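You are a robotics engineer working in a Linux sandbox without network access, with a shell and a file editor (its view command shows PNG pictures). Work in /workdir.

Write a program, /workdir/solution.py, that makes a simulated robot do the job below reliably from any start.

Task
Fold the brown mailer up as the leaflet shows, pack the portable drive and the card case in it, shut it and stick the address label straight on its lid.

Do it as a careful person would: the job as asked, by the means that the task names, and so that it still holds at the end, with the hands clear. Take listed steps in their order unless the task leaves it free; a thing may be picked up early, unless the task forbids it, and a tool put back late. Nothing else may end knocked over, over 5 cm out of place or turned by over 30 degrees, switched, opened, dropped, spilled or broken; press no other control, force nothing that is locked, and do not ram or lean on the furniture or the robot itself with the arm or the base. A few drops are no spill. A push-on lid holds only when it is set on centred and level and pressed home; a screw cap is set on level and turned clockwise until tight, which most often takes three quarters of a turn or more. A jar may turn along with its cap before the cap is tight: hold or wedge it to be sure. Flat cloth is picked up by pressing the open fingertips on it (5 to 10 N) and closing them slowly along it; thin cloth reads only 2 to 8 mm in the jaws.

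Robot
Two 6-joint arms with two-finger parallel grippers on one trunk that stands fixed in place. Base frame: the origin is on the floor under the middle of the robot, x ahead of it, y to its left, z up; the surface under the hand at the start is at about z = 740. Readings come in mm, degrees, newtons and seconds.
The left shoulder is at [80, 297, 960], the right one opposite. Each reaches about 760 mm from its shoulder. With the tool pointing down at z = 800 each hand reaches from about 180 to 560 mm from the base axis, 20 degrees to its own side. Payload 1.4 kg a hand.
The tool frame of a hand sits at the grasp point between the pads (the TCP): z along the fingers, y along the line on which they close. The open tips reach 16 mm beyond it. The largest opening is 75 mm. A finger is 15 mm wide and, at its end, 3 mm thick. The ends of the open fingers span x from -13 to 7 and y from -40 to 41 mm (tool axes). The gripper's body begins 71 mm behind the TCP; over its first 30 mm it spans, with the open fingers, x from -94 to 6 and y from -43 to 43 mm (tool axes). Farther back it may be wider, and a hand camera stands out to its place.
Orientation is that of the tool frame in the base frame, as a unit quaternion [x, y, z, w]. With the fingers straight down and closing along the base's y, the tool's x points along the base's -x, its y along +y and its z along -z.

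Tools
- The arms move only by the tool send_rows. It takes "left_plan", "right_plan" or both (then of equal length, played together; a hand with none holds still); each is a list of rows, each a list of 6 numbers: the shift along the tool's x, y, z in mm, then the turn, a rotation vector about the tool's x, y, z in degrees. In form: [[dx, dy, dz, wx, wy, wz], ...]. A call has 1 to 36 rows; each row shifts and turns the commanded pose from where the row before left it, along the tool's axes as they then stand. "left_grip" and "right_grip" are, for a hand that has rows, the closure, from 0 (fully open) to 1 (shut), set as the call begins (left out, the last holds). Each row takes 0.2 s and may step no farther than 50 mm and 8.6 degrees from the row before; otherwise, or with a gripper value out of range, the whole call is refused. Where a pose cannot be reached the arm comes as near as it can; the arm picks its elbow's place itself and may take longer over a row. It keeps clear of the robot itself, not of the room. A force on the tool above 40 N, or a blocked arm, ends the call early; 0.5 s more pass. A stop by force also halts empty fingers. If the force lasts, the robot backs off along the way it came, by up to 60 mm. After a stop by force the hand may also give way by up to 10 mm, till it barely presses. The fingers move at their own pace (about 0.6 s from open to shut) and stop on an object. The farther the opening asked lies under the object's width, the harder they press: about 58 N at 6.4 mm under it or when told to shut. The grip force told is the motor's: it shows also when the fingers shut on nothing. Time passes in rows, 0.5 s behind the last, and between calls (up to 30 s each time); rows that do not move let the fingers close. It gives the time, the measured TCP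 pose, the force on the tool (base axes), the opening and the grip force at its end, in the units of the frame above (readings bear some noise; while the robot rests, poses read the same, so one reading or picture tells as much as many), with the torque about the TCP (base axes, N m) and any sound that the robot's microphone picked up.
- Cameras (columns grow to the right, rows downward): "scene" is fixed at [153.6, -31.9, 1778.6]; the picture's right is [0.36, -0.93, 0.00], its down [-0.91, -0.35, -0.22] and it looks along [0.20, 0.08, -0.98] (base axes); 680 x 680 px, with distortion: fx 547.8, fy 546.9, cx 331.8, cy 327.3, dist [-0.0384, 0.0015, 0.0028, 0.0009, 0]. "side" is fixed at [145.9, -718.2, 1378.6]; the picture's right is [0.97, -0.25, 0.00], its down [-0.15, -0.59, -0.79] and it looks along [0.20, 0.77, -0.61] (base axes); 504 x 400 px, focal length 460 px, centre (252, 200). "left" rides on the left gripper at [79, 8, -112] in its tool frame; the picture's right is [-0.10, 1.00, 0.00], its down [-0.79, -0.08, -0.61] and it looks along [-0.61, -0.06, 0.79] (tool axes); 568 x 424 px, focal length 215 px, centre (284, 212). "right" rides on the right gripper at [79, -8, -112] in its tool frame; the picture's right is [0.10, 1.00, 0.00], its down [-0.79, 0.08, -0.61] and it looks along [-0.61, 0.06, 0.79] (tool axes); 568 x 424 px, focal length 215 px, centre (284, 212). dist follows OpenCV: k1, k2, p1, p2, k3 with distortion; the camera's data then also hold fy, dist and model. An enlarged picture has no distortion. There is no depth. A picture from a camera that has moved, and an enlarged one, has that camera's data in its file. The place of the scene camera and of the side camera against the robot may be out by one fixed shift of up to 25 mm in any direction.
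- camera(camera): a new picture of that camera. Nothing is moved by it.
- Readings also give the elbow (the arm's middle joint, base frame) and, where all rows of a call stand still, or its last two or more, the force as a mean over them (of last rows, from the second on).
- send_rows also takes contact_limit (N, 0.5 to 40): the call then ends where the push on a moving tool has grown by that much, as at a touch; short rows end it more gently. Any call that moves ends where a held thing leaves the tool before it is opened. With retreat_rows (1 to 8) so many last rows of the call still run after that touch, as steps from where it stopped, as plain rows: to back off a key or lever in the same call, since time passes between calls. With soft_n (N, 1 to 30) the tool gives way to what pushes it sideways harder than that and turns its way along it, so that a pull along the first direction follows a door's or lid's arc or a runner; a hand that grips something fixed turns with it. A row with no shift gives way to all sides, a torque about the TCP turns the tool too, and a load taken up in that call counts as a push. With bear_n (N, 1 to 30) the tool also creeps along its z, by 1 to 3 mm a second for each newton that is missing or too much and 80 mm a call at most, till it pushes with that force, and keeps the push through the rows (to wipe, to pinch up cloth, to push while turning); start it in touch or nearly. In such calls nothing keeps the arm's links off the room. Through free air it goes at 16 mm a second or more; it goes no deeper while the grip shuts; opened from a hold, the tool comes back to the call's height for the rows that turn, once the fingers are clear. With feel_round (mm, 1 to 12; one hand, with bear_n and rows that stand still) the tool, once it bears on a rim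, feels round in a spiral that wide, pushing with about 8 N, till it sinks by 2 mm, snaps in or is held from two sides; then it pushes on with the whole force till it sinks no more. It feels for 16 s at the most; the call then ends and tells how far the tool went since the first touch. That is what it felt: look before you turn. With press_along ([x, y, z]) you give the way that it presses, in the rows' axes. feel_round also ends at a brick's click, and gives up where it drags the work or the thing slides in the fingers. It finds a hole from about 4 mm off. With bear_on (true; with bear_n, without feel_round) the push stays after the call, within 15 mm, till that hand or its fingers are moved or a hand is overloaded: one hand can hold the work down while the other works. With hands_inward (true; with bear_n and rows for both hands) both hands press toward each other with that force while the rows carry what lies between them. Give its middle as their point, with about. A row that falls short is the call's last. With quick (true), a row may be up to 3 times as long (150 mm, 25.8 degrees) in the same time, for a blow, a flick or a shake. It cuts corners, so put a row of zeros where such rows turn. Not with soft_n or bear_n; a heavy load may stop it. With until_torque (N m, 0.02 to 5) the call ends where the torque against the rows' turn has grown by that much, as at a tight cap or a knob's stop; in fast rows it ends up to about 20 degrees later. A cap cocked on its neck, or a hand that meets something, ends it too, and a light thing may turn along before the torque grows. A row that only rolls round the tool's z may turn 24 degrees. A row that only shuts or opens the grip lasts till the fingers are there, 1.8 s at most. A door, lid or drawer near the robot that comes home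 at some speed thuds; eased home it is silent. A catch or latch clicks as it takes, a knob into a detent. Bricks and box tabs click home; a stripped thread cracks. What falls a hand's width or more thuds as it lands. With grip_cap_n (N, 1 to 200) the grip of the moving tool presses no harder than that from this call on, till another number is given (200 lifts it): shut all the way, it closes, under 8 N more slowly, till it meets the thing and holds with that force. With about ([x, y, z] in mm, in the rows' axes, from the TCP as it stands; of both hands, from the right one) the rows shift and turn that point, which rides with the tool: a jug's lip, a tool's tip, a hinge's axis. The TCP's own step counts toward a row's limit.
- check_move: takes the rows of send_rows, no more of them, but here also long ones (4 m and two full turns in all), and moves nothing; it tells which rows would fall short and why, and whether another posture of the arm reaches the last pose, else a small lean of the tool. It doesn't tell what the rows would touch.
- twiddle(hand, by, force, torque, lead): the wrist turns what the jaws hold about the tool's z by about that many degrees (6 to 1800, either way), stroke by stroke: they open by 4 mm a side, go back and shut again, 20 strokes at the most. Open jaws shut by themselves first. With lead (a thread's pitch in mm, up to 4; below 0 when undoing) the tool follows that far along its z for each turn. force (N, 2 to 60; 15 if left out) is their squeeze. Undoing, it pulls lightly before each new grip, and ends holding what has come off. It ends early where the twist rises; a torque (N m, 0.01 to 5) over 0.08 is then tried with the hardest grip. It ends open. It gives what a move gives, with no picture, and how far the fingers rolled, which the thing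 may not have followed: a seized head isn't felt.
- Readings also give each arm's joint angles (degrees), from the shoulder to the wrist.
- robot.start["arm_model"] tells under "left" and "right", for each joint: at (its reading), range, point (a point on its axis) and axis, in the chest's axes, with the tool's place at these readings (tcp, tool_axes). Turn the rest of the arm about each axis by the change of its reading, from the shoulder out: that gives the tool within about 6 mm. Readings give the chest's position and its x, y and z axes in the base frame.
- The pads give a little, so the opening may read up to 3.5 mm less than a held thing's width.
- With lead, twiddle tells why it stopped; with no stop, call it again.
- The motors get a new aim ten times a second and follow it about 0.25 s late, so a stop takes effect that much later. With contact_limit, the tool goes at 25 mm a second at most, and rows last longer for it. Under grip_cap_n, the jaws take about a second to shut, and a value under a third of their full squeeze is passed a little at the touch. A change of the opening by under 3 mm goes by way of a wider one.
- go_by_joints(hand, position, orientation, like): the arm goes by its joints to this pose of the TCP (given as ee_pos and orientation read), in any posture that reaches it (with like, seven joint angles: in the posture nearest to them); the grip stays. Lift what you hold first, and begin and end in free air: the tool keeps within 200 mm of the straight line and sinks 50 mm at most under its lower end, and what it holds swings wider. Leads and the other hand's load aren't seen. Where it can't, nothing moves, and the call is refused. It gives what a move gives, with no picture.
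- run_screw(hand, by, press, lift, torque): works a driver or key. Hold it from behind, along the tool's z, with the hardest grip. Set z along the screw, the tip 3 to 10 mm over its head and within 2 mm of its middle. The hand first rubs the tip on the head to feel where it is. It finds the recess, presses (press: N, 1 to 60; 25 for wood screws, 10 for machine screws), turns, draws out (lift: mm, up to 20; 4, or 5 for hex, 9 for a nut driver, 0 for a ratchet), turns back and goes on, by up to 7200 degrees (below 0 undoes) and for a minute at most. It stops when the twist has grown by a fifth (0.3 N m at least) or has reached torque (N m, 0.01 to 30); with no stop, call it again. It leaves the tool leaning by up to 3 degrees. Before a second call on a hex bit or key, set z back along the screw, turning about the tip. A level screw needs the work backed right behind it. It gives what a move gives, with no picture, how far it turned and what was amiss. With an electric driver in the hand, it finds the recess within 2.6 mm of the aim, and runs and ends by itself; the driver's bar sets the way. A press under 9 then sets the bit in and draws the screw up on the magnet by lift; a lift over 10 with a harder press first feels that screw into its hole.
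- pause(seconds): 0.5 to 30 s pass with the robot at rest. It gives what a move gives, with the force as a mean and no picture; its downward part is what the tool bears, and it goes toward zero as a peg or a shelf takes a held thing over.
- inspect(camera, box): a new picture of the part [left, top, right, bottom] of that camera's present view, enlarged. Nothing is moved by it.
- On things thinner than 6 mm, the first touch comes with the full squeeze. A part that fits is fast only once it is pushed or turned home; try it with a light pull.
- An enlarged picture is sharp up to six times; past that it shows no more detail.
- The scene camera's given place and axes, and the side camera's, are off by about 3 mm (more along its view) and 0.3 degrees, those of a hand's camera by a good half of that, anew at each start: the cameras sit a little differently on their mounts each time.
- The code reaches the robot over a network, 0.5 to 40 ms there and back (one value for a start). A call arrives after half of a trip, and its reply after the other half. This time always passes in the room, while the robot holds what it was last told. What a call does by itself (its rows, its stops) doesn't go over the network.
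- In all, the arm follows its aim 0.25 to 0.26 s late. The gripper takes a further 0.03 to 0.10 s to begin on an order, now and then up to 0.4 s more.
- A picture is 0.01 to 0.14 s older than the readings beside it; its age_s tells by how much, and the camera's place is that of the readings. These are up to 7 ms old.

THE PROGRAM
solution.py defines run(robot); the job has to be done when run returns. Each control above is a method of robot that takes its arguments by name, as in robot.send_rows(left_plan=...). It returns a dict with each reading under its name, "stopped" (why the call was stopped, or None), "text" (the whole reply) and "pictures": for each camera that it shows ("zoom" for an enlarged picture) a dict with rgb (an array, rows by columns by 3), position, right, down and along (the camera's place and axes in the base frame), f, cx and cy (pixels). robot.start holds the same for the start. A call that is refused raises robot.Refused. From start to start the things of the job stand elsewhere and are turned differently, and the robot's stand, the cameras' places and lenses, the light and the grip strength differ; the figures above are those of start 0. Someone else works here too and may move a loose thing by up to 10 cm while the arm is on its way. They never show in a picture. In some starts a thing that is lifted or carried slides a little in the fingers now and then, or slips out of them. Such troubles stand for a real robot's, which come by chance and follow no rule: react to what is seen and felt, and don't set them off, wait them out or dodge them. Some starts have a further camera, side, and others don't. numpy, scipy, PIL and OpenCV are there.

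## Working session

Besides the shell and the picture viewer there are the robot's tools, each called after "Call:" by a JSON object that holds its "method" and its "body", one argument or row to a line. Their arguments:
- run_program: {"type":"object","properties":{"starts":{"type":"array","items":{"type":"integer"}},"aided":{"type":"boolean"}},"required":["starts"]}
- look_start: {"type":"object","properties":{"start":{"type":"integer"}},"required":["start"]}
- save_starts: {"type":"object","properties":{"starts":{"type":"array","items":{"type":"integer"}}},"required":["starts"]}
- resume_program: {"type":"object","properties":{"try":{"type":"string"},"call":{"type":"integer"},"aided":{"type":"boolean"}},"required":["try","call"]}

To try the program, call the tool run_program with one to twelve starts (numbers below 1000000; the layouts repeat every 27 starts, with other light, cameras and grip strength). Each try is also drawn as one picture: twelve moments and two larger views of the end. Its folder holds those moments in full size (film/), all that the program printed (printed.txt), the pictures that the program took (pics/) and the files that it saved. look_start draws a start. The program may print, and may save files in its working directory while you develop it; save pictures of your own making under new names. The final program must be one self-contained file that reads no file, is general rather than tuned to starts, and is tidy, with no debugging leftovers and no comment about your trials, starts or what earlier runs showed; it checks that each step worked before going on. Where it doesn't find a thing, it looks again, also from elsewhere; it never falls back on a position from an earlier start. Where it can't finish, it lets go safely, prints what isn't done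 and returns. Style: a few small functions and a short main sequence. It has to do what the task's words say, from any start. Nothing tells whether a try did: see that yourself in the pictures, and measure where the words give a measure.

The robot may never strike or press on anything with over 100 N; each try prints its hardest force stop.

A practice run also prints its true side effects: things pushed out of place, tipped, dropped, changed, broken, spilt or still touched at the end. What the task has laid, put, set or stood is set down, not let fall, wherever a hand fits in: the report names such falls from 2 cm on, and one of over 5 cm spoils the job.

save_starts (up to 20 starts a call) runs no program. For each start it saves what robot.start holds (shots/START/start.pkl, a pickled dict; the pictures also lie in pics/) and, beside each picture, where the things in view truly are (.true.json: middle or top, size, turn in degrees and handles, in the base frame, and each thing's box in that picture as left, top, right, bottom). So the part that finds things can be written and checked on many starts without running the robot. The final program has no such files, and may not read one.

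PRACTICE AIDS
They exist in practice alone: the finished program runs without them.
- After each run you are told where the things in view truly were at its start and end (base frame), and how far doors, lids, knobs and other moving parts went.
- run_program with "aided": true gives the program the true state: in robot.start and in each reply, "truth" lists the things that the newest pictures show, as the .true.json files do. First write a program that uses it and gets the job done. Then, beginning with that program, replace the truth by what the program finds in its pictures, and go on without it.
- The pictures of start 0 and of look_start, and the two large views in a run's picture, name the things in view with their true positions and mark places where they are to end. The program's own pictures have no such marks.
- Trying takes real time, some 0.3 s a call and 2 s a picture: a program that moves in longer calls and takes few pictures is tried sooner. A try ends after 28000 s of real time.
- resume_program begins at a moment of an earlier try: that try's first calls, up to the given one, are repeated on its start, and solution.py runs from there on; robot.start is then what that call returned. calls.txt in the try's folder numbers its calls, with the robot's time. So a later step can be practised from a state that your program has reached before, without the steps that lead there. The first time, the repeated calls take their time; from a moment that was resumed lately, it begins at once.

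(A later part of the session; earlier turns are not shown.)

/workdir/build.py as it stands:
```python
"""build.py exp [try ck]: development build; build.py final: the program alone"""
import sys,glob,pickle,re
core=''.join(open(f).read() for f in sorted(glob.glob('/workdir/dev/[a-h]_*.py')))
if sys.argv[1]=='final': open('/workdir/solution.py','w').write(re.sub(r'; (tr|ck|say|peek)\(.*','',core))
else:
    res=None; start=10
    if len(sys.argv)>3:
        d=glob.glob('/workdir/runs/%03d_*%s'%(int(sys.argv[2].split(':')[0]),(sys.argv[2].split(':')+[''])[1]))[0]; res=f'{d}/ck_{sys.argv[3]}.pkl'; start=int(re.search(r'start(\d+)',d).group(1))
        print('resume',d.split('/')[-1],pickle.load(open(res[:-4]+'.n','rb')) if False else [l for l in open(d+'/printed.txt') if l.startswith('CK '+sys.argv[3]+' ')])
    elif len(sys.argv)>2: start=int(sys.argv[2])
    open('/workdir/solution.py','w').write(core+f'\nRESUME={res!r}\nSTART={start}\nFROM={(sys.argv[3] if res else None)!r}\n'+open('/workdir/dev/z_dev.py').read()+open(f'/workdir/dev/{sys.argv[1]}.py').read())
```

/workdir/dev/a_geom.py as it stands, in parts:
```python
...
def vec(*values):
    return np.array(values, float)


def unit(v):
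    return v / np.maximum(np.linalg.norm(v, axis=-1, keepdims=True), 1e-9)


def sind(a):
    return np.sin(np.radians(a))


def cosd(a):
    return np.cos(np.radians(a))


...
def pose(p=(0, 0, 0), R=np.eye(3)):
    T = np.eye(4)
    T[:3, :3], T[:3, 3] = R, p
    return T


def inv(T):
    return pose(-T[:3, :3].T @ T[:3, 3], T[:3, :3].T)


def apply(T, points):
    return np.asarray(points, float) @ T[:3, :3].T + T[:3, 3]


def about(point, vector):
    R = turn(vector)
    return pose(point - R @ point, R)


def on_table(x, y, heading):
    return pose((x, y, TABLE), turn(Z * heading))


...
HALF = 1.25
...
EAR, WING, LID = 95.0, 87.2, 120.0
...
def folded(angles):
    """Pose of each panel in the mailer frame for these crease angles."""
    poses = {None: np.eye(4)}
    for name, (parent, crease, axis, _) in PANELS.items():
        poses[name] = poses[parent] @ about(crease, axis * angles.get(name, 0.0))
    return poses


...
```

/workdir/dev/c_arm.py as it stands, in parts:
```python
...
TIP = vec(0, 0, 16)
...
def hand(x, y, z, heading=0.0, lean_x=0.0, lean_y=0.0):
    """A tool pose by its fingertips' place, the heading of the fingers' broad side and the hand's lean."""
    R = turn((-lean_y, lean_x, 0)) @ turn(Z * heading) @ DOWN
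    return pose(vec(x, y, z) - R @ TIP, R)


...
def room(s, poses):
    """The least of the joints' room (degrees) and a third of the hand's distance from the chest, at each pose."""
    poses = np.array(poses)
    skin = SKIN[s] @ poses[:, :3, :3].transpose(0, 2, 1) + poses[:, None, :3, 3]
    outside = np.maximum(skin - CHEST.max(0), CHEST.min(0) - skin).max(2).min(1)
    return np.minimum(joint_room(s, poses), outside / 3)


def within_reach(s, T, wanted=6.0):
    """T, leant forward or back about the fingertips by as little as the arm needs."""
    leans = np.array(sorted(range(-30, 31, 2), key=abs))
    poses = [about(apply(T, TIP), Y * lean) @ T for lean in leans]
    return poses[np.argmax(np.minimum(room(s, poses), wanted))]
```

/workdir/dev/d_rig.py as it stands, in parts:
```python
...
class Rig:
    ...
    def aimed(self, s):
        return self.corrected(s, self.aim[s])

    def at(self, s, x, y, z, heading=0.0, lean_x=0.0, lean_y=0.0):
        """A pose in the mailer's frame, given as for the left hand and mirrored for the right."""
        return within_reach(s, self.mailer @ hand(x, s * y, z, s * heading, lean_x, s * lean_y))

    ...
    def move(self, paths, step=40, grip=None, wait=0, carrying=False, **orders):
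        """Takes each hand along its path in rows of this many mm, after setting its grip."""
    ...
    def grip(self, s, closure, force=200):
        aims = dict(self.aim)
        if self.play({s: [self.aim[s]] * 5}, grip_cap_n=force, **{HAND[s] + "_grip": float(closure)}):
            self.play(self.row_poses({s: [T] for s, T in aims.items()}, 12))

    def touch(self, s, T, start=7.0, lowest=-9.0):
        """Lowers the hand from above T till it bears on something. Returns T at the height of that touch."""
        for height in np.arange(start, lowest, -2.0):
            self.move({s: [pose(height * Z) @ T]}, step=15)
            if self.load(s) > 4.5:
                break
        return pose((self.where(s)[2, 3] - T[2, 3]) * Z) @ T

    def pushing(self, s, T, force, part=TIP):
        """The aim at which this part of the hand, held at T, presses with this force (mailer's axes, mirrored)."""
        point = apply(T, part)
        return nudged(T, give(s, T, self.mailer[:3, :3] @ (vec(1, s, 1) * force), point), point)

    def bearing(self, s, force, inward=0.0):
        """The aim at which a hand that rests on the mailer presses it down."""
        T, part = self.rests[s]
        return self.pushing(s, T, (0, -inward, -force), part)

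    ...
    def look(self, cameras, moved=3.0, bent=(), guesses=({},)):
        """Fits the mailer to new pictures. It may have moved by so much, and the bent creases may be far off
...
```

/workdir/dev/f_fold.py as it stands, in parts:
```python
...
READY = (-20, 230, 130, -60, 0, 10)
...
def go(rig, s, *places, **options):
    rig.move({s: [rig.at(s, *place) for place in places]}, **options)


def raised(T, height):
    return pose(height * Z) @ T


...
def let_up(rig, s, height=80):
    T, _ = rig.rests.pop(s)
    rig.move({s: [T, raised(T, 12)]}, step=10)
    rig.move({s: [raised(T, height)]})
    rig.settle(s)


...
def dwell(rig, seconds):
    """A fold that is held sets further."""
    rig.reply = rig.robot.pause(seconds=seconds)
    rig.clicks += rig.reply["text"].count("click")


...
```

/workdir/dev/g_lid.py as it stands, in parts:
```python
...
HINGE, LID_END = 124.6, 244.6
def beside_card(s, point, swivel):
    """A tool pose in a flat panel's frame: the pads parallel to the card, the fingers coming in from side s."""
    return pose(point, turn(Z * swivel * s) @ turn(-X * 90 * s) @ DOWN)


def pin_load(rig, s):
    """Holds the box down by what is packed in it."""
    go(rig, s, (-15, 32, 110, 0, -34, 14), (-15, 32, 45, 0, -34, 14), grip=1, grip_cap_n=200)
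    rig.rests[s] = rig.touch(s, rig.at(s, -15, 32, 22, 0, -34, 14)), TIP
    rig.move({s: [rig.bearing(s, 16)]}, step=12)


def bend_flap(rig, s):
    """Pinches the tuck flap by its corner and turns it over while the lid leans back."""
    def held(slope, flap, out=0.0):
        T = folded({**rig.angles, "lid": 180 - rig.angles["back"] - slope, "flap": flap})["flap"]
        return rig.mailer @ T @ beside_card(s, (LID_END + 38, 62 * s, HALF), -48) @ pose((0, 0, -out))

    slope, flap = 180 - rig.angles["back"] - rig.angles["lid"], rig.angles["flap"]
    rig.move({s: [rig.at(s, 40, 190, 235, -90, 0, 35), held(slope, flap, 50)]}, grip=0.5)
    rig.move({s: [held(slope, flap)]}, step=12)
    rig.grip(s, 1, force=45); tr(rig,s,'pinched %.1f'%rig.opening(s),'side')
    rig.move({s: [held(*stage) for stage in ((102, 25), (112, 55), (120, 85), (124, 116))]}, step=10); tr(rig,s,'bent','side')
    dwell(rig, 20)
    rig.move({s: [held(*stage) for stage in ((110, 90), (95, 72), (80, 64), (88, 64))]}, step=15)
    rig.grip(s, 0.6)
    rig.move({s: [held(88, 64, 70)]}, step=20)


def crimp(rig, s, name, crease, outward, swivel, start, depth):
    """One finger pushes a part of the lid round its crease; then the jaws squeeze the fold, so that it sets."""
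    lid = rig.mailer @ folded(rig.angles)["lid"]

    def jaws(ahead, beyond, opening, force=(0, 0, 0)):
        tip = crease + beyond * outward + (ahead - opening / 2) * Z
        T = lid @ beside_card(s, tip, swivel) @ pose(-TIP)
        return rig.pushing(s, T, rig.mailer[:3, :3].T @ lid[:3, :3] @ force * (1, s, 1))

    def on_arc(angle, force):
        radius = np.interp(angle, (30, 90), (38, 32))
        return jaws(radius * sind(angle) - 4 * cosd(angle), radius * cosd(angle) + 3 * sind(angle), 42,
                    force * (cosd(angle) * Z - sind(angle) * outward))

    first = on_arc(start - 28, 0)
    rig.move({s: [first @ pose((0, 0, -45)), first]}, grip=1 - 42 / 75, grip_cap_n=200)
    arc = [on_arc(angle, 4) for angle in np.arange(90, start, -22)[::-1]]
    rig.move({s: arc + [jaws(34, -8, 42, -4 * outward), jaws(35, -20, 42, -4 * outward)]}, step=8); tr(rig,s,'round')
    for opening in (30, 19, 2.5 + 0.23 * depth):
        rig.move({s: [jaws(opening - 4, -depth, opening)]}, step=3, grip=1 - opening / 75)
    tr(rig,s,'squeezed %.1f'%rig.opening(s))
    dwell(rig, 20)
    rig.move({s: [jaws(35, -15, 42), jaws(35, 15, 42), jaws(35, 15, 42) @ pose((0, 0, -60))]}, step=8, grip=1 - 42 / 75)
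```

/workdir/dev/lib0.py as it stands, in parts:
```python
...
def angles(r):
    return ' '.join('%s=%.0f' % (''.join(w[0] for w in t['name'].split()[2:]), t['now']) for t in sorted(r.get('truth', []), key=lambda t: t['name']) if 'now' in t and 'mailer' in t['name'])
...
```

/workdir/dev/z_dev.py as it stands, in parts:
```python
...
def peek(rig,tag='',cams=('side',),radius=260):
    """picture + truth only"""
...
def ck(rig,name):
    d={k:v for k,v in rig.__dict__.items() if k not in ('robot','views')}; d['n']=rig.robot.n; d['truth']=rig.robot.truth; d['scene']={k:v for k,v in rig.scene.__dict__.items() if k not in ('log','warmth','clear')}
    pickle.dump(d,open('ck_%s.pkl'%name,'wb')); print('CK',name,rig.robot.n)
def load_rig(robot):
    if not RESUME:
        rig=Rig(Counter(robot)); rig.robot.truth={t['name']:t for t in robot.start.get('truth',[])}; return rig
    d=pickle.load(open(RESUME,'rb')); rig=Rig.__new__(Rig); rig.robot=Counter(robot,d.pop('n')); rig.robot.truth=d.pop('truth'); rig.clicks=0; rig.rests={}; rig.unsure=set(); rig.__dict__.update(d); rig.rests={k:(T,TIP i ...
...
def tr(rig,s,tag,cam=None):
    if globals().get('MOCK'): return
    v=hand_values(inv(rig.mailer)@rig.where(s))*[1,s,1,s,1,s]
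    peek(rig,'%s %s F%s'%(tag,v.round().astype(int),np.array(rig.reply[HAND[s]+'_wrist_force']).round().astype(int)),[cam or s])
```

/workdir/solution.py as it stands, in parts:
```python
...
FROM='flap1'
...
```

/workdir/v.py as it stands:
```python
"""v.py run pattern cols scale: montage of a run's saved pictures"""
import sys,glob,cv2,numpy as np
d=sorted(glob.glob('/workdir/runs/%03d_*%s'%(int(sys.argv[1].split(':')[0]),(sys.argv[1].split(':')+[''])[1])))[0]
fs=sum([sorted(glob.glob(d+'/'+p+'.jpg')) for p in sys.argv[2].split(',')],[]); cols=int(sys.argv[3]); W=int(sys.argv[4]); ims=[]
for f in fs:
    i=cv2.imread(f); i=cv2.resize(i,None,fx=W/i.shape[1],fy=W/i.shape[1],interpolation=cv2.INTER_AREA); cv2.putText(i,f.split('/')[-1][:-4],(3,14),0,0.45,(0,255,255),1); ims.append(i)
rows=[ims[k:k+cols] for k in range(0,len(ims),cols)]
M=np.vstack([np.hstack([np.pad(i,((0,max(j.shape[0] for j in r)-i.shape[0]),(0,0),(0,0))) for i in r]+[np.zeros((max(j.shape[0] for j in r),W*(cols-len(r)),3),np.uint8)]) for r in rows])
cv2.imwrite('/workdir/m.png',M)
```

```bash
cd /workdir; cat >> dev/g_lid.py <<'E'


def on_corner(rig, s, slope, tilt, press=0.0):
    """The pose at which the fingertips straddle the lid's front crease, the lid standing at this slope."""
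    poses = folded({**rig.angles, "lid": 180 - rig.angles["back"] - slope})
    along, across = poses["lid"][:3, 0], vec(cosd(tilt), 0, -sind(tilt))
    corner = apply(poses["lid"], (LID_END + HALF, 15, 0))
    down_lid = np.linalg.lstsq(np.c_[-along, -poses["flap"][:3, 0]], 24 * across, rcond=None)[0][0]
    tip = corner - down_lid * along - 12 * across + 3.5 * Z
    T = rig.mailer @ about(tip * (1, s, 1), Y * tilt) @ hand(tip[0], s * tip[1], tip[2], -90 * s, 0, 35 * s)
    return rig.pushing(s, T, press * (0.5 * poses["lid"][:3, 2] - sind(slope) * along))
E
python3 - <<'E'
s=open('/workdir/dev/z1.py').read()
s+='''    s=1; th=180-rig.angles['back']-rig.angles['lid']
    T=on_corner(rig,s,th,28); go(rig,s,(30,200,230,-80,0,30),grip=1-24/75); rig.move({s:[raised(T,25),T]},step=15); tr(rig,s,'cap')
    for th,tilt in ((80,24),(65,17),(45,5),(30,-5),(20,-5),(10,-3),(3,0),(-3,0)):
        rig.move({s:[on_corner(rig,s,th,tilt,4.5)]},step=6); tr(rig,s,'th%d'%th)
    dwell(rig,5); ck(rig,'shut'); peek(rig,'shut',['sidez','scene'])
    rig.move({s:[raised(on_corner(rig,s,0,0),60)]},step=5); dwell(rig,3); go(rig,s,READY); peek(rig,'free',['sidez','scene'])
'''
open('/workdir/dev/z1.py','w').write(s)
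E
python3 build.py z1 70 flap1; python3 dev/mock.py
```

```text
resume 070_start10 ['CK flap1 370\n']
  TXT 376 click
CK flap2 378
  TXT 384 click
CK wing1 386
  NEAR [('run', 942), ('crimp', 819)] {'roomr': 13}
  TXT 398 click
CK wing-1 400
CK wings 403Traceback (most recent call last):
  File "/workdir/dev/mock.py", line 41, in <module>
    m=Mock(); G['run'](m); print('mock ok: %.0f s, %d calls'%(m.t,m.n))
              ~~~~~~~~^^^
  File "solution.py", line 947, in run
    T=on_corner(rig,s,th,28); go(rig,s,(30,200,230,-80,0,30),grip=1-24/75); rig.move({s:[raised(T,25),T]},step=15); tr(rig,s,'cap')
                                                                            ~~~~~~~~^^^^^^^^^^^^^^^^^^^^^^^^^^^^^^
  File "solution.py", line 488, in move
    raise Stuck(f"a pose lies beyond the {HAND[s]} arm's reach")
Stuck: a pose lies beyond the left arm's reach
```

```bash
cd /workdir; cat > t2.py <<'E'
exec(open('t.py').read().split("if __name__")[0])
s=1
for x0,y0,h in ((410,-60,-4),(410,60,4),(400,0,0)):
  B=on_table(x0,y0,h)
  for tilt in (0,10,20,28):
   print(x0,y0,tilt,[int(room(s,[B@about(vec(70,v,z),Y*tilt)@hand(70,v,z,-90,0,ly)])[0]) for v,z in ((15,205),(50,205)) for ly in (30,45,55,65,75)])
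E
python3 t2.py
```

```text
410 -60 0 [-18, 27, 39, 30, 22, -4, 27, 37, 28, 19]
410 -60 10 [-52, -13, 25, 26, 19, -40, -5, 22, 25, 16]
410 -60 20 [-85, -45, -14, 23, 16, -73, -37, -10, 22, 14]
410 -60 28 [-110, -69, -37, 10, 14, -98, -62, -34, 6, 12]
410 60 0 [20, 34, 36, 26, 17, 19, 30, 34, 24, 14]
410 60 10 [0, 17, 29, 24, 15, 0, 14, 22, 22, 13]
410 60 20 [-26, -2, 12, 21, 13, -21, -5, 6, 16, 12]
410 60 28 [-51, -19, -3, 15, 11, -43, -24, -10, 3, 11]
400 0 0 [17, 35, 38, 28, 20, 18, 32, 36, 26, 16]
400 0 10 [-11, 18, 32, 25, 17, -6, 16, 27, 24, 15]
400 0 20 [-44, -8, 16, 22, 15, -33, -8, 10, 21, 13]
400 0 28 [-68, -30, -4, 20, 13, -58, -24, -8, 13, 11]
```

```bash
cd /workdir; python3 - <<'E'
s=open('/workdir/dev/g_lid.py').read()
s=s.replace("12 * across + 3.5 * Z","12 * across + 4.5 * Z").replace("-90 * s, 0, 35 * s)","-90 * s, 0, (35 + 0.3 * slope) * s)")
open('/workdir/dev/g_lid.py','w').write(s)
s=open('/workdir/dev/z1.py').read()
s=s.replace("th,28)","th,21)").replace("(80,24),(65,17)","(80,19),(65,14)").replace("(30,200,230,-80,0,30),grip","(30,200,220,-90,0,50),grip")
open('/workdir/dev/z1.py','w').write(s)
E
python3 build.py z1 70 flap1; python3 dev/mock.py
```

```text
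resume 070_start10 ['CK flap1 370\n']
  TXT 376 click
CK flap2 378
  TXT 384 click
CK wing1 386
  NEAR [('run', 942), ('crimp', 819)] {'roomr': 13}
  TXT 398 click
CK wing-1 400
CK wings 403
  TXT 414 click
CK shut 414
  TXT 416 click
mock ok: 150 s, 42 calls
```

Call:
{"method": "resume_program", "body": {
  "try": "070_start10",
  "call": 370,
  "aided": true
}}

```text
start 10: the program ran to its end; ended at 823 s after 81 calls; force stops 0; side effects: none; picture: runs/072_start10/film.png
truly, at the start (base frame, mm): brown mailer middle [397.0, -44.0, 741.0], turned -90.0 degrees; portable drive middle [362.0, 283.0, 749.0], turned -15.0 degrees; brown mailer inside top [401.0, -44.0, 743.0], turned -90.0 degrees; card case middle [584.0, 210.0, 748.0], turned 147.0 degrees; address label middle [527.0, -394.0, 815.0], turned -88.0 degrees; brown mailer right front ear middle [304.0, -166.0, 741.0], turned to -0.0 degrees (shut 90.0, open 0.0); brown mailer front wall middle [304.0, -44.0, 741.0], turned to 0.0 degrees (shut 90.0, open 0.0); brown mailer right outer wall middle [396.0, -174.0, 741.0], turned to 0.0 degrees (shut 90.0, open 0.0); brown mailer right wall top middle [396.0, -209.0, 741.0], turned to 0.0 degrees (shut 90.0, open 0.0); brown mailer right inner wall middle [395.0, -243.0, 741.0], turned to 0.0 degrees (shut 90.0, open 0.0); brown mailer right back ear middle [488.0, -167.0, 741.0], turned to 0.0 degrees (shut 90.0, open 0.0); brown mailer back wall middle [490.0, -45.0, 741.0], turned to -0.0 degrees (shut 90.0, open 0.0); brown mailer left front ear middle [306.0, 79.0, 741.0], turned to -0.0 degrees (shut 90.0, open 0.0); brown mailer left outer wall middle [397.0, 86.0, 741.0], turned to 0.0 degrees (shut 90.0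, open 0.0); brown mailer left wall top middle [397.0, 121.0, 741.0], turned to 0.0 degrees (shut 90.0, open 0.0); brown mailer right lid wing middle [581.0, -156.0, 741.0], turned to 0.0 degrees (shut 90.0, open 0.0)
truly, at the end (base frame, mm): brown mailer middle [412.0, -59.0, 741.0], turned -89.0 degrees; card case middle [411.0, -26.0, 751.0], turned -177.0 degrees; address label middle [527.0, -394.0, 815.0], turned -88.0 degrees; brown mailer left lid wing middle [423.0, 51.0, 841.0], turned to -5.0 degrees (shut 90.0, open 0.0); brown mailer left wall top middle [411.0, 36.0, 804.0], turned to 91.8 degrees (shut 90.0, open 0.0); brown mailer right wall top middle [413.0, -154.0, 805.0], turned to 89.6 degrees (shut 90.0, open 0.0); brown mailer right lid wing middle [411.0, -142.0, 820.0], turned to 101.6 degrees (shut 90.0, open 0.0); brown mailer left outer wall middle [411.0, 39.0, 773.0], turned to 89.6 degrees (shut 90.0, open 0.0); brown mailer left front ear middle [375.0, 36.0, 774.0], turned to 89.5 degrees (shut 90.0, open 0.0); brown mailer right outer wall middle [413.0, -158.0, 773.0], turned to 89.6 degrees (shut 90.0, open 0.0); brown mailer right front ear middle [376.0, -155.0, 774.0], turned to 89.5 degrees (shut 90.0, open 0.0); brown mailer left inner wall middle [412.0, 32.0, 773.0], turned to 87.5 degrees (shut 90.0, open 0.0); brown mailer right inner wall middle [413.0, -151.0, 774.0], turned to 89.8 degrees (shut 90.0, open 0.0); label feeder middle [565.0, -393.0, 777.0], turned -88.0 degrees; brown mailer tuck flap middle [363.0, -60.0, 847.0], turned to 100.1 degrees (shut 90.0, open 0.0); brown mailer lid middle [424.0, -59.0, 839.0], turned to 54.8 degrees (shut 90.0, open 0.0)
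truly, parts that move: brown mailer right front ear turns from 90 (shut) to 0 (open) degrees: -0 at the start, -0 to 89.5 on the way, 89.5 at the end; brown mailer front wall turns from 90 (shut) to 0 (open) degrees: 0 at the start, 0 to 84.7 on the way, 84.7 at the end; brown mailer right outer wall turns from 90 (shut) to 0 (open) degrees: 0 at the start, 0 to 89.6 on the way, 89.6 at the end; brown mailer right wall top turns from 90 (shut) to 0 (open) degrees: 0 at the start, 0 to 90.6 on the way, 89.6 at the end; brown mailer right inner wall turns from 90 (shut) to 0 (open) degrees: 0 at the start, 0 to 89.8 on the way, 89.8 at the end; brown mailer right back ear turns from 90 (shut) to 0 (open) degrees: 0 at the start, 0 to 89.5 on the way, 89.5 at the end; brown mailer back wall turns from 90 (shut) to 0 (open) degrees: -0 at the start, -0 to 90.7 on the way, 90.7 at the end; brown mailer left front ear turns from 90 (shut) to 0 (open) degrees: -0 at the start, -0 to 89.5 on the way, 89.5 at the end
373 round [ 56  46 162 -88   4  48] F[ 0 -1  2]  box 410 -61 -4 err -2 1 0 flap=123
377 squeezed 9.3 [ 70  43 156 -88   3  49] F[-2  2  3]  box 410 -61 -4 err -2 1 0 flap=168
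382 flap2 q0.83 box 411 -61 -4 err -1 1 0 front=85 back=84 flap=88/? feL=90 beL=89/? oL=90 tL=88 iL=91 feR=90/? beR=90 oR=90 tR=90 iR=89
CK flap2 382
385 round [ 80  74 114 -89  -2  61] F[ 7 12  4]  box 411 -61 -4 err -2 6 1 back=88 lid=6 wL=27
389 squeezed 7.8 [ 75  63 113 -87   2  62] F[-2  0  0]  box 411 -61 -4 err -2 7 1 lid=3 flap=99 wL=18
394 wing1 q0.67 box 403 -61 1 err -3 1 0 front=85 back=90 lid=2 flap=99/? feL=90 beL=89/? wL=91/17 oL=90 tL=88 iL=92 feR=90/? beR=90 oR=90 tR=90 iR=90
CK wing1 394
408 round [ 44  68 115 -91  -1  62] F[ 2 -6  0]  box 403 -61 1 err -2 9 3 lid=-3 flap=101 wR=129
  TXT 409 stopped in row 3 (right hand): the held thing left the tool; the commanded pose is now the measured one
413 squeezed 7.9 [ 60  66 112 -91  -1  61] F[-2 -3 -2]  box 403 -61 1 err -6 2 2 lid=0 wR=169
418 wing-1 q0.69 box 406 -63 0 err -3 0 1 front=85 back=90 flap=102/? feL=90 beL=89/? wL=91/? oL=90 tL=88 iL=92 feR=90 beR=89/? wR=98/? oR=90 tR=90 iR=90
CK wing-1 418
423 end  box 406 -63 0 err 2 -6 -2 wL=17 wR=102
CK wings 423
426 cap [ 55  14 183 -77  12  64] F[0 1 1]  box 406 -63 0 err 2 -6 -2 flap=93
428 th80 [ 33  15 174 -78  12  60] F[ 1 -1  2]  box 406 -63 0 err 2 -6 -2 lid=8 flap=107
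430 th65 [ 12  14 163 -83   9  56] F[3 0 5]  box 406 -63 0 err 2 -6 -2 lid=20 flap=115
432 th45 [-12  11 142 -89   3  50] F[0 0 8]  box 406 -63 0 err -2 -2 -2 lid=38 wL=11
  TXT 433 stopped in row 5 (left hand): the held thing left the tool; the commanded pose is now the measured one
435 th30 [-28  12 118 -93  -5  45] F[ 1 -2  3]  box 406 -63 0 err -9 0 -1 lid=58 flap=110 wL=-5 tL=92 iL=88
437 th20 [-37  15 102 -92  -5  41] F[ 1 -1  3]  box 406 -63 0 err -9 -1 -1 lid=68 flap=108 wL=-14
439 th10 [-43  15  87 -92  -3  38] F[0 1 3]  box 406 -63 0 err -8 -1 -1 lid=78 flap=105 wL=-21
441 th3 [-45  15  75 -91  -1  36] F[0 0 3]  box 406 -63 0 err -8 -1 -1 lid=85 flap=102 wL=-26
443 th-3 [-46  15  67 -90  -1  35] F[0 0 3]  box 406 -63 0 err -8 -1 -1 lid=89 flap=100 wL=-29
CK shut 444
446 shut  box 406 -63 0 err -8 -1 -1 
451 free  box 406 -63 0 err -6 -4 -1 wL=-5
```

```bash
cd /workdir
python3 v.py 72 'r385*,r389*,r408*,r413*,r435*,r446*' 3 480
```

```text
(no output)
```

View /workdir/m.png

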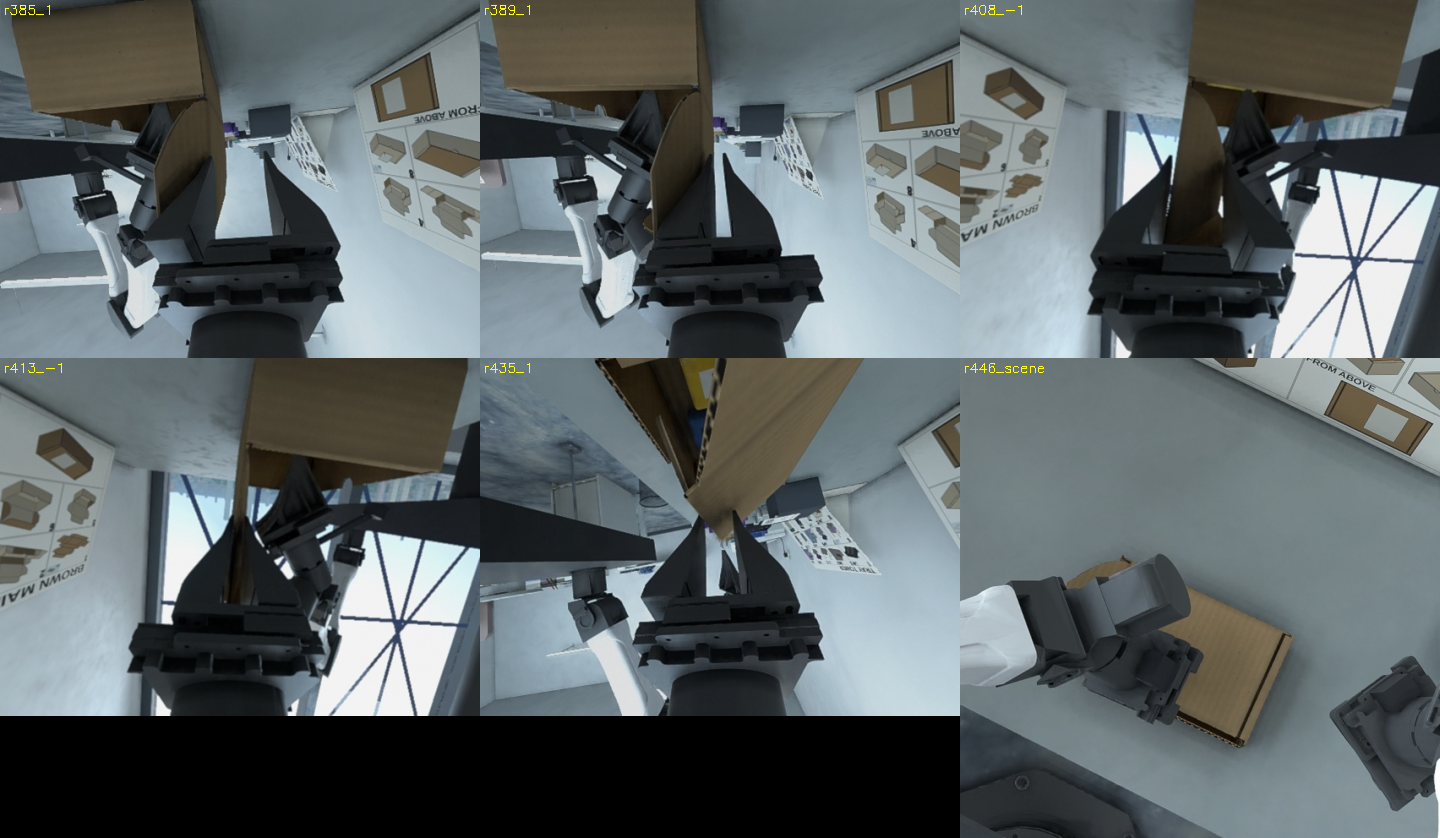

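```bash
cd /workdir; python3 - <<'E'
s=open('/workdir/dev/g_lid.py').read()
s=s.replace("    dwell(rig, 20)\n    rig.move({s: [held(*stage) for stage in ((110, 90), (95, 72), (80, 64), (88, 64))]}, step=15)\n    rig.grip(s, 0.6)\n    rig.move({s: [held(88, 64, 70)]}, step=20)",
"    rig.move({s: [held(*stage) for stage in ((110, 85), (97, 64), (84, 56), (90, 56))]}, step=15)\n    rig.grip(s, 0.6)\n    rig.move({s: [held(90, 56, 70)]}, step=20)")
s=s[:s.index("def crimp")]+'''def crimp_wing(rig, s):
    """One finger pushes a wing round its crease, with a wide swing since the lid gives way;
    then the jaws squeeze the fold till it has set beyond square."""
    lid = rig.mailer @ folded(rig.angles)["lid"]

    def jaws(ahead, beyond, opening=52.0, force=0.0):
        tip = vec(182, (WING + beyond) * s, HALF + ahead - opening / 2)
        push = force * unit(vec(0, -ahead * s, max(beyond, 0) + 1e-3))
        return rig.pushing(s, lid @ beside_card(s, tip, -28) @ pose(-TIP), inv(rig.mailer)[:3, :3] @ lid[:3, :3] @ push * (1, s, 1))

    rig.move({s: [jaws(-22, 40) @ pose((0, 0, -45)), jaws(-22, 40)]}, grip=1 - 52 / 75, grip_cap_n=200)
    swing = ((22, 38, 1.5), (43, 30, 2.5), (48, 15, 3.5), (43, -4, 4))
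    rig.move({s: [jaws(ahead, beyond, force=force) for ahead, beyond, force in swing]}, step=8); tr(rig,s,'swung')
    rig.move({s: [jaws(35, -17, 40, 4)]}, step=3, grip=1 - 40 / 75); tr(rig,s,'round')
    for opening in (29, 18, 8):
        rig.move({s: [jaws(opening - 4, -24, opening)]}, step=3, grip=1 - opening / 75)
    tr(rig,s,'squeezed %.1f'%rig.opening(s))
    dwell(rig, 20)
    rig.move({s: [jaws(35, -15, 42), jaws(35, 15, 42), jaws(35, 15, 42) @ pose((0, 0, -60))]}, step=8, grip=1 - 42 / 75)


def back_stop(rig, s):
    """Plants the fingertips on the table behind the box."""
    go(rig, s, (105, 150, 90, 0, 10, 35), (100, 20, 30, 0, 10, 44), (75, 20, 20, 0, 10, 44), grip=1, step=25)
    rig.rests[s] = rig.touch(s, rig.at(s, 73, 20, 3, 0, 10, 44)), TIP
    rig.move({s: [rig.bearing(s, 15)]}, step=12)


def on_lid(rig, s, slope, flap, below):
    """The aim at which one fingertip holds the tuck flap at this angle, so far below its crease,
    and the other one lies on the lid."""
    poses = folded({**rig.angles, "lid": 180 - rig.angles["back"] - slope, "flap": flap})
    tilt = min(slope - np.degrees(np.arcsin((below * sind(flap) + HALF) / 46)), 10)
    tip = apply(poses["flap"], (LID_END + below, -15, 0)) + 4.5 * Z
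    T = about(tip * (1, s, 1), Y * tilt) @ hand(tip[0] + 23, s * tip[1], tip[2], -90 * s, 0, (38 + 0.25 * slope) * s)
    spring = (flap - rig.angles["flap"]) / 6 * np.clip((below - 16) / 14, 0, 1)
    return rig.pushing(s, rig.mailer @ T, spring * poses["flap"][:3, 2] + 1.5 * poses["lid"][:3, 2])
'''
open('/workdir/dev/g_lid.py','w').write(s)
E
cat > dev/z2.py <<'E'
def see(rig,cams,tag,bent,**g): rig.look(cams,moved=3,bent=bent,guesses=(g.get('guess',{}),),tag=tag); ck(rig,tag)
def run(robot):
    rig=load_rig(robot); s=1
    if FROM=='packed':
        pin_load(rig,-s); bend_flap(rig,s); see(rig,[s,'scene'],'flap',['lid','flap'],guess={'flap':57,'lid':0})
    if FROM in ('packed','flap'):
      for s in (1,-1):
        go(rig,s,READY); crimp_wing(rig,s); go(rig,s,READY); see(rig,[s,'scene'],'wing%d'%s,['lid','back',('wing',s)],guess={('wing',s):97,'lid':0})
        let_up(rig,-s,110); go(rig,-s,(-50,120,130,-30,-25,15),READY)
        if s>0: pin_load(rig,s)
      see(rig,[1,-1,'scene'],'wings',['lid','back','flap'])
    s=1; back_stop(rig,-s); tr(rig,-s,'stop'); th=180-rig.angles['back']-rig.angles['lid']; r=rig.angles['flap']; A=dict(rig.angles)
    T=on_lid(rig,s,th,r,30); go(rig,s,(30,200,225,-90,0,50),grip=1-46/75); rig.move({s:[raised(T,25),T]},step=15)
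    for st in [(75,r+4,30),(58,r+8,30),(47,r+13,30),(41,88,30),(36,104,30),(29,106,30),(22,106,30),(14,100,28),(8,88,16),(3,86,6),(-3,86,-4)]:
        rig.move({s:[on_lid(rig,s,*st)]},step=6); tr(rig,s,'th%d'%st[0]); rig.angles=dict(A)
    dwell(rig,20); ck(rig,'shut'); peek(rig,'shut',['sidez'])
    rig.move({s:[raised(rig.aimed(s),60)]},step=5); dwell(rig,3); go(rig,s,READY); let_up(rig,-s,30); go(rig,-s,(105,150,90,0,10,35),READY); peek(rig,'free',['sidez','scene']); ck(rig,'free')
E
python3 build.py z2 69 packed; python3 dev/mock.py
```

```text
resume 069_start10 ['CK packed 347\n']
CK flap 357
  TXT 365 click
CK wing1 367Traceback (most recent call last):
  File "/workdir/dev/mock.py", line 41, in <module>
    m=Mock(); G['run'](m); print('mock ok: %.0f s, %d calls'%(m.t,m.n))
              ~~~~~~~~^^^
  File "solution.py", line 934, in run
    go(rig,s,READY); crimp_wing(rig,s); go(rig,s,READY); see(rig,[s,'scene'],'wing%d'%s,['lid','back',('wing',s)],guess={('wing',s):97,'lid':0})
                     ~~~~~~~~~~^^^^^^^
  File "solution.py", line 813, in crimp_wing
    rig.move({s: [jaws(-22, 40) @ pose((0, 0, -45)), jaws(-22, 40)]}, grip=1 - 52 / 75, grip_cap_n=200)
    ~~~~~~~~^^^^^^^^^^^^^^^^^^^^^^^^^^^^^^^^^^^^^^^^^^^^^^^^^^^^^^^^^^^^^^^^^^^^^^^^^^^^^^^^^^^^^^^^^^^
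  File "solution.py", line 488, in move
    raise Stuck(f"a pose lies beyond the {HAND[s]} arm's reach")
Stuck: a pose lies beyond the right arm's reach
```

```bash
cd /workdir; python3 - <<'E'
s=open('/workdir/dev/c_arm.py').read()
s=s.replace('''def within_reach(s, T, wanted=6.0):
    """T, leant forward or back about the fingertips by as little as the arm needs."""''','''def within_reach(s, T, wanted=6.0, axis=Y):
    """T, turned about this axis through the fingertips by as little as the arm needs."""''').replace("Y * lean) @ T for lean in leans","axis * lean) @ T for lean in leans")
open('/workdir/dev/c_arm.py','w').write(s)
s=open('/workdir/dev/g_lid.py').read()
s=s.replace('''        return rig.pushing(s, lid @ beside_card(s, tip, -28) @ pose(-TIP), inv(rig.mailer)[:3, :3] @ lid[:3, :3] @ push * (1, s, 1))
''','''        T = within_reach(s, lid @ beside_card(s, tip, -28) @ pose(-TIP), 12, Z)
        return rig.pushing(s, T, (inv(rig.mailer) @ lid)[:3, :3] @ push * (1, s, 1))
''').replace("[jaws(-22, 40) @ pose((0, 0, -45)), jaws(-22, 40)]","[jaws(-18, 78), jaws(-20, 40)]")
open('/workdir/dev/g_lid.py','w').write(s)
E
python3 build.py z2 69 packed; python3 dev/mock.py
```

```text
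resume 069_start10 ['CK packed 347\n']
CK flap 357
  TXT 365 click
CK wing1 367
  TXT 381 click
CK wing-1 383
CK wings 386
  NEAR [('run', 939), ('back_stop', 827)] {'roomr': 9}
  NEAR [('run', 939), ('back_stop', 829)] {'tabler': 6}
  NEAR [('run', 940)] {'tabler': 6}
  NEAR [('run', 940)] {'tabler': 6}
  NEAR [('run', 942)] {'tabler': 6}
  NEAR [('run', 942)] {'tabler': 6}
  NEAR [('run', 942)] {'tabler': 6}
  NEAR [('run', 942)] {'tabler': 6}
  NEAR [('run', 942)] {'tabler': 6}
  NEAR [('run', 942)] {'tabler': 6}
  NEAR [('run', 942)] {'tabler': 6}
  NEAR [('run', 942)] {'tabler': 6}
  NEAR [('run', 942)] {'tabler': 6}
  NEAR [('run', 942)] {'tabler': 6}
  NEAR [('run', 942)] {'tabler': 6}
  TXT 403 click
CK shut 403
  NEAR [('run', 944)] {'tabler': 6}
  TXT 405 click
  NEAR [('run', 944)] {'tabler': 6}
  NEAR [('run', 944), ('let_up', 608)] {'tabler': 11}
  NEAR [('run', 944)] {'roomr': 9}
CK free 409
mock ok: 173 s, 58 calls
```

```bash
cd /workdir; sed -i 's/(100, 20, 30, 0, 10, 44), (75, 20, 20, 0, 10, 44)/(100, 28, 30, 0, 8, 39), (75, 28, 20, 0, 8, 39)/; s/rig.at(s, 73, 20, 3, 0, 10, 44)/rig.at(s, 73, 28, 3, 0, 8, 39)/; s/(105, 150, 90, 0, 10, 35)/(105, 150, 80, 0, 0, 35)/; s/LID_END + below, -15, 0/LID_END + below, -22, 0/' dev/g_lid.py; sed -i 's/(105,150,90,0,10,35)/(105,150,80,0,0,35)/' dev/z2.py; python3 build.py z2 69 packed; python3 dev/mock.py | sort | uniq
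```

```text
resume 069_start10 ['CK packed 347\n']
  TXT 365 click
  TXT 381 click
  TXT 403 click
  TXT 405 click
CK flap 357
CK free 409
CK shut 403
CK wing-1 383
CK wing1 367
CK wings 386
mock ok: 173 s, 58 calls
```

Call:
{"method": "resume_program", "body": {
  "try": "069_start10",
  "call": 347,
  "aided": true
}}

```text
start 10: the program ran to its end; ended at 808 s after 113 calls; force stops 0; side effects: none; picture: runs/073_start10/film.png
truly, at the start (base frame, mm): brown mailer middle [397.0, -44.0, 741.0], turned -90.0 degrees; portable drive middle [362.0, 283.0, 749.0], turned -15.0 degrees; brown mailer inside top [401.0, -44.0, 743.0], turned -90.0 degrees; card case middle [584.0, 210.0, 748.0], turned 147.0 degrees; address label middle [527.0, -394.0, 815.0], turned -88.0 degrees; brown mailer right front ear middle [304.0, -166.0, 741.0], turned to -0.0 degrees (shut 90.0, open 0.0); brown mailer front wall middle [304.0, -44.0, 741.0], turned to 0.0 degrees (shut 90.0, open 0.0); brown mailer right outer wall middle [396.0, -174.0, 741.0], turned to 0.0 degrees (shut 90.0, open 0.0); brown mailer right wall top middle [396.0, -209.0, 741.0], turned to 0.0 degrees (shut 90.0, open 0.0); brown mailer right inner wall middle [395.0, -243.0, 741.0], turned to 0.0 degrees (shut 90.0, open 0.0); brown mailer right back ear middle [488.0, -167.0, 741.0], turned to 0.0 degrees (shut 90.0, open 0.0); brown mailer back wall middle [490.0, -45.0, 741.0], turned to -0.0 degrees (shut 90.0, open 0.0); brown mailer left front ear middle [306.0, 79.0, 741.0], turned to -0.0 degrees (shut 90.0, open 0.0); brown mailer left outer wall middle [397.0, 86.0, 741.0], turned to 0.0 degrees (shut 90.0, open 0.0); brown mailer left wall top middle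 [397.0, 121.0, 741.0], turned to 0.0 degrees (shut 90.0, open 0.0); brown mailer right lid wing middle [581.0, -156.0, 741.0], turned to 0.0 degrees (shut 90.0, open 0.0)
truly, at the end (base frame, mm): brown mailer middle [420.0, -62.0, 741.0], turned -100.0 degrees; address label middle [527.0, -394.0, 815.0], turned -88.0 degrees; brown mailer left wall top middle [436.0, 32.0, 805.0], turned to 87.4 degrees (shut 90.0, open 0.0); brown mailer right wall top middle [403.0, -156.0, 805.0], turned to 89.5 degrees (shut 90.0, open 0.0); brown mailer left front ear middle [399.0, 38.0, 774.0], turned to 89.5 degrees (shut 90.0, open 0.0); brown mailer left outer wall middle [436.0, 35.0, 773.0], turned to 89.6 degrees (shut 90.0, open 0.0); brown mailer right outer wall middle [403.0, -159.0, 773.0], turned to 89.6 degrees (shut 90.0, open 0.0); brown mailer left inner wall middle [435.0, 28.0, 774.0], turned to 91.9 degrees (shut 90.0, open 0.0); brown mailer left lid wing middle [432.0, 20.0, 783.0], turned to 100.3 degrees (shut 90.0, open 0.0); brown mailer right front ear middle [367.0, -149.0, 774.0], turned to 89.5 degrees (shut 90.0, open 0.0); brown mailer right inner wall middle [404.0, -152.0, 774.0], turned to 89.8 degrees (shut 90.0, open 0.0); brown mailer right lid wing middle [404.0, -143.0, 783.0], turned to 101.4 degrees (shut 90.0, open 0.0); brown mailer lid middle [420.0, -62.0, 806.0], turned to 87.2 degrees (shut 90.0, open 0.0); label feeder middle [565.0, -393.0, 777.0], turned -88.0 degrees; brown mailer tuck flap middle [361.0, -52.0, 780.0], turned to 91.6 degrees (shut 90.0, open 0.0); brown mailer front wall middle [356.0, -51.0, 773.0], turned to 84.6 degrees (shut 90.0, open 0.0)
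truly, parts that move: brown mailer right front ear turns from 90 (shut) to 0 (open) degrees: -0 at the start, -0 to 89.5 on the way, 89.5 at the end; brown mailer front wall turns from 90 (shut) to 0 (open) degrees: 0 at the start, 0 to 84.7 on the way, 84.6 at the end; brown mailer right outer wall turns from 90 (shut) to 0 (open) degrees: 0 at the start, 0 to 89.6 on the way, 89.6 at the end; brown mailer right wall top turns from 90 (shut) to 0 (open) degrees: 0 at the start, 0 to 90.7 on the way, 89.5 at the end; brown mailer right inner wall turns from 90 (shut) to 0 (open) degrees: 0 at the start, 0 to 89.8 on the way, 89.8 at the end; brown mailer right back ear turns from 90 (shut) to 0 (open) degrees: 0 at the start, 0 to 89.6 on the way, 89.6 at the end; brown mailer back wall turns from 90 (shut) to 0 (open) degrees: -0 at the start, -0 to 91.2 on the way, 91.2 at the end; brown mailer left front ear turns from 90 (shut) to 0 (open) degrees: -0 at the start, -0 to 89.5 on the way, 89.5 at the end
 0 front=85 back=84 flap=58 feL=90 beL=89/? oL=89/? tL=88/? iL=91 feR=90 beR=90 oR=90 tR=91 iR=89
CK flap 367
371 swung [ 58  80 124 -88   3  63] F[-2  2  1]  box 411 -62 -4 err -2 0 0 back=86 wL=105
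373 round [ 59  66 125 -87   3  63] F[2 2 0]  box 411 -62 -4 err -2 0 0 wL=128
377 squeezed 7.4 [ 71  62 121 -86   4  62] F[-4  2  0]  box 411 -62 -4 err -2 0 0 lid=-5 wL=171
382 wing1 q0.78 box 411 -61 -4 err -2 1 0 front=85 back=86 lid=-3 flap=58/? feL=90 beL=89/? wL=93/? oL=90/? tL=88 iL=91 feR=90 beR=90 oR=90 tR=91 iR=89
CK wing1 382
398 swung [ 53  82 127 -86   4  63] F[-1 -1 -1]  box 411 -61 -4 err -4 1 2 wR=101
400 round [ 56  70 128 -86   4  63] F[ 2 -2  1]  box 411 -61 -4 err -4 1 2 wR=121
404 squeezed 7.8 [ 69  67 122 -85   4  62] F[-2  0 -1]  box 411 -61 -4 err -3 1 3 wR=169
409 wing-1 q0.82 box 412 -61 -6 err -2 1 1 front=85 back=86 lid=-5/? flap=57/? feL=90 beL=90 wL=93/? oL=90 tL=88 iL=91 feR=90 beR=89/? wR=100/? oR=90 tR=90 iR=89
CK wing-1 409
415 wings q0.77 box 412 -61 -7 err -2 1 0 front=86/? back=87/? lid=-4/? flap=55/? feL=90 beL=90 wL=93/100 oL=90 tL=88 iL=91 feR=90 beR=89/? wR=102 oR=90 tR=90 iR=89
CK wings 415
426 stop [72 33 -4 -1  8 38] F[-2  1 13]  box 412 -61 -7 err -2 1 0 wR=102
430 th75 [ 26 -25 191 -84   7  58] F[ 5 -2  2]  box 412 -61 -7 err -2 1 0 lid=12 flap=73 wL=100
432 th58 [ -5 -26 166 -85   7  54] F[1 0 3]  box 412 -61 -7 err -2 1 0 back=91 lid=23 flap=78 wL=100
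434 th47 [-22 -24 143 -86   6  51] F[ 2 -1  2]  box 412 -61 -7 err -2 1 0 back=91 lid=38 flap=79 wL=100
436 th41 [-20 -21 125 -90  -2  48] F[-3 -1  3]  box 412 -61 -7 err -6 -0 -1 back=91 lid=47 flap=94 wL=100
438 th36 [-10 -20 113 -92  -6  47] F[-4  2  4]  box 412 -61 -7 err -12 1 0 back=91 lid=51 flap=113 wL=100
440 th29 [-12 -21 103 -95 -12  45] F[-2  0  3]  box 412 -61 -7 err -14 2 0 back=91 lid=58 flap=115 wL=100
442 th22 [-13 -21  94 -98 -18  44] F[-2  0  0]  box 412 -61 -7 err -17 3 0 back=91 lid=64 flap=115 wL=100
444 th14 [ -19  -21   84 -100  -23   43] F[ 0 -1  2]  box 412 -61 -7 err -17 2 0 back=91 lid=70 flap=111 wL=100
446 th8 [-28 -27  80 -96 -13  41] F[-2  0  2]  box 412 -61 -7 err -17 3 0 back=91 lid=76 flap=98 wL=100
448 th3 [-25 -28  75 -93  -7  40] F[-2  1  3]  box 412 -61 -7 err -17 3 0 back=91 lid=80 flap=96 wL=100
450 th-3 [-26 -28  70 -91  -1  39] F[-2  1  3]  box 412 -61 -7 err -17 3 0 back=91 lid=87 flap=92 wL=100
CK shut 451
452 shut  box 412 -61 -7 err -17 3 0 back=91 lid=87 flap=92 wL=100
460 free  box 412 -61 -7 err -8 1 3 
CK free 460
```

```bash
cd /workdir
python3 v.py 73 'r426*,r440*,r442*,r452*,r459*,r460*' 3 480
```

```text
(no output)
```

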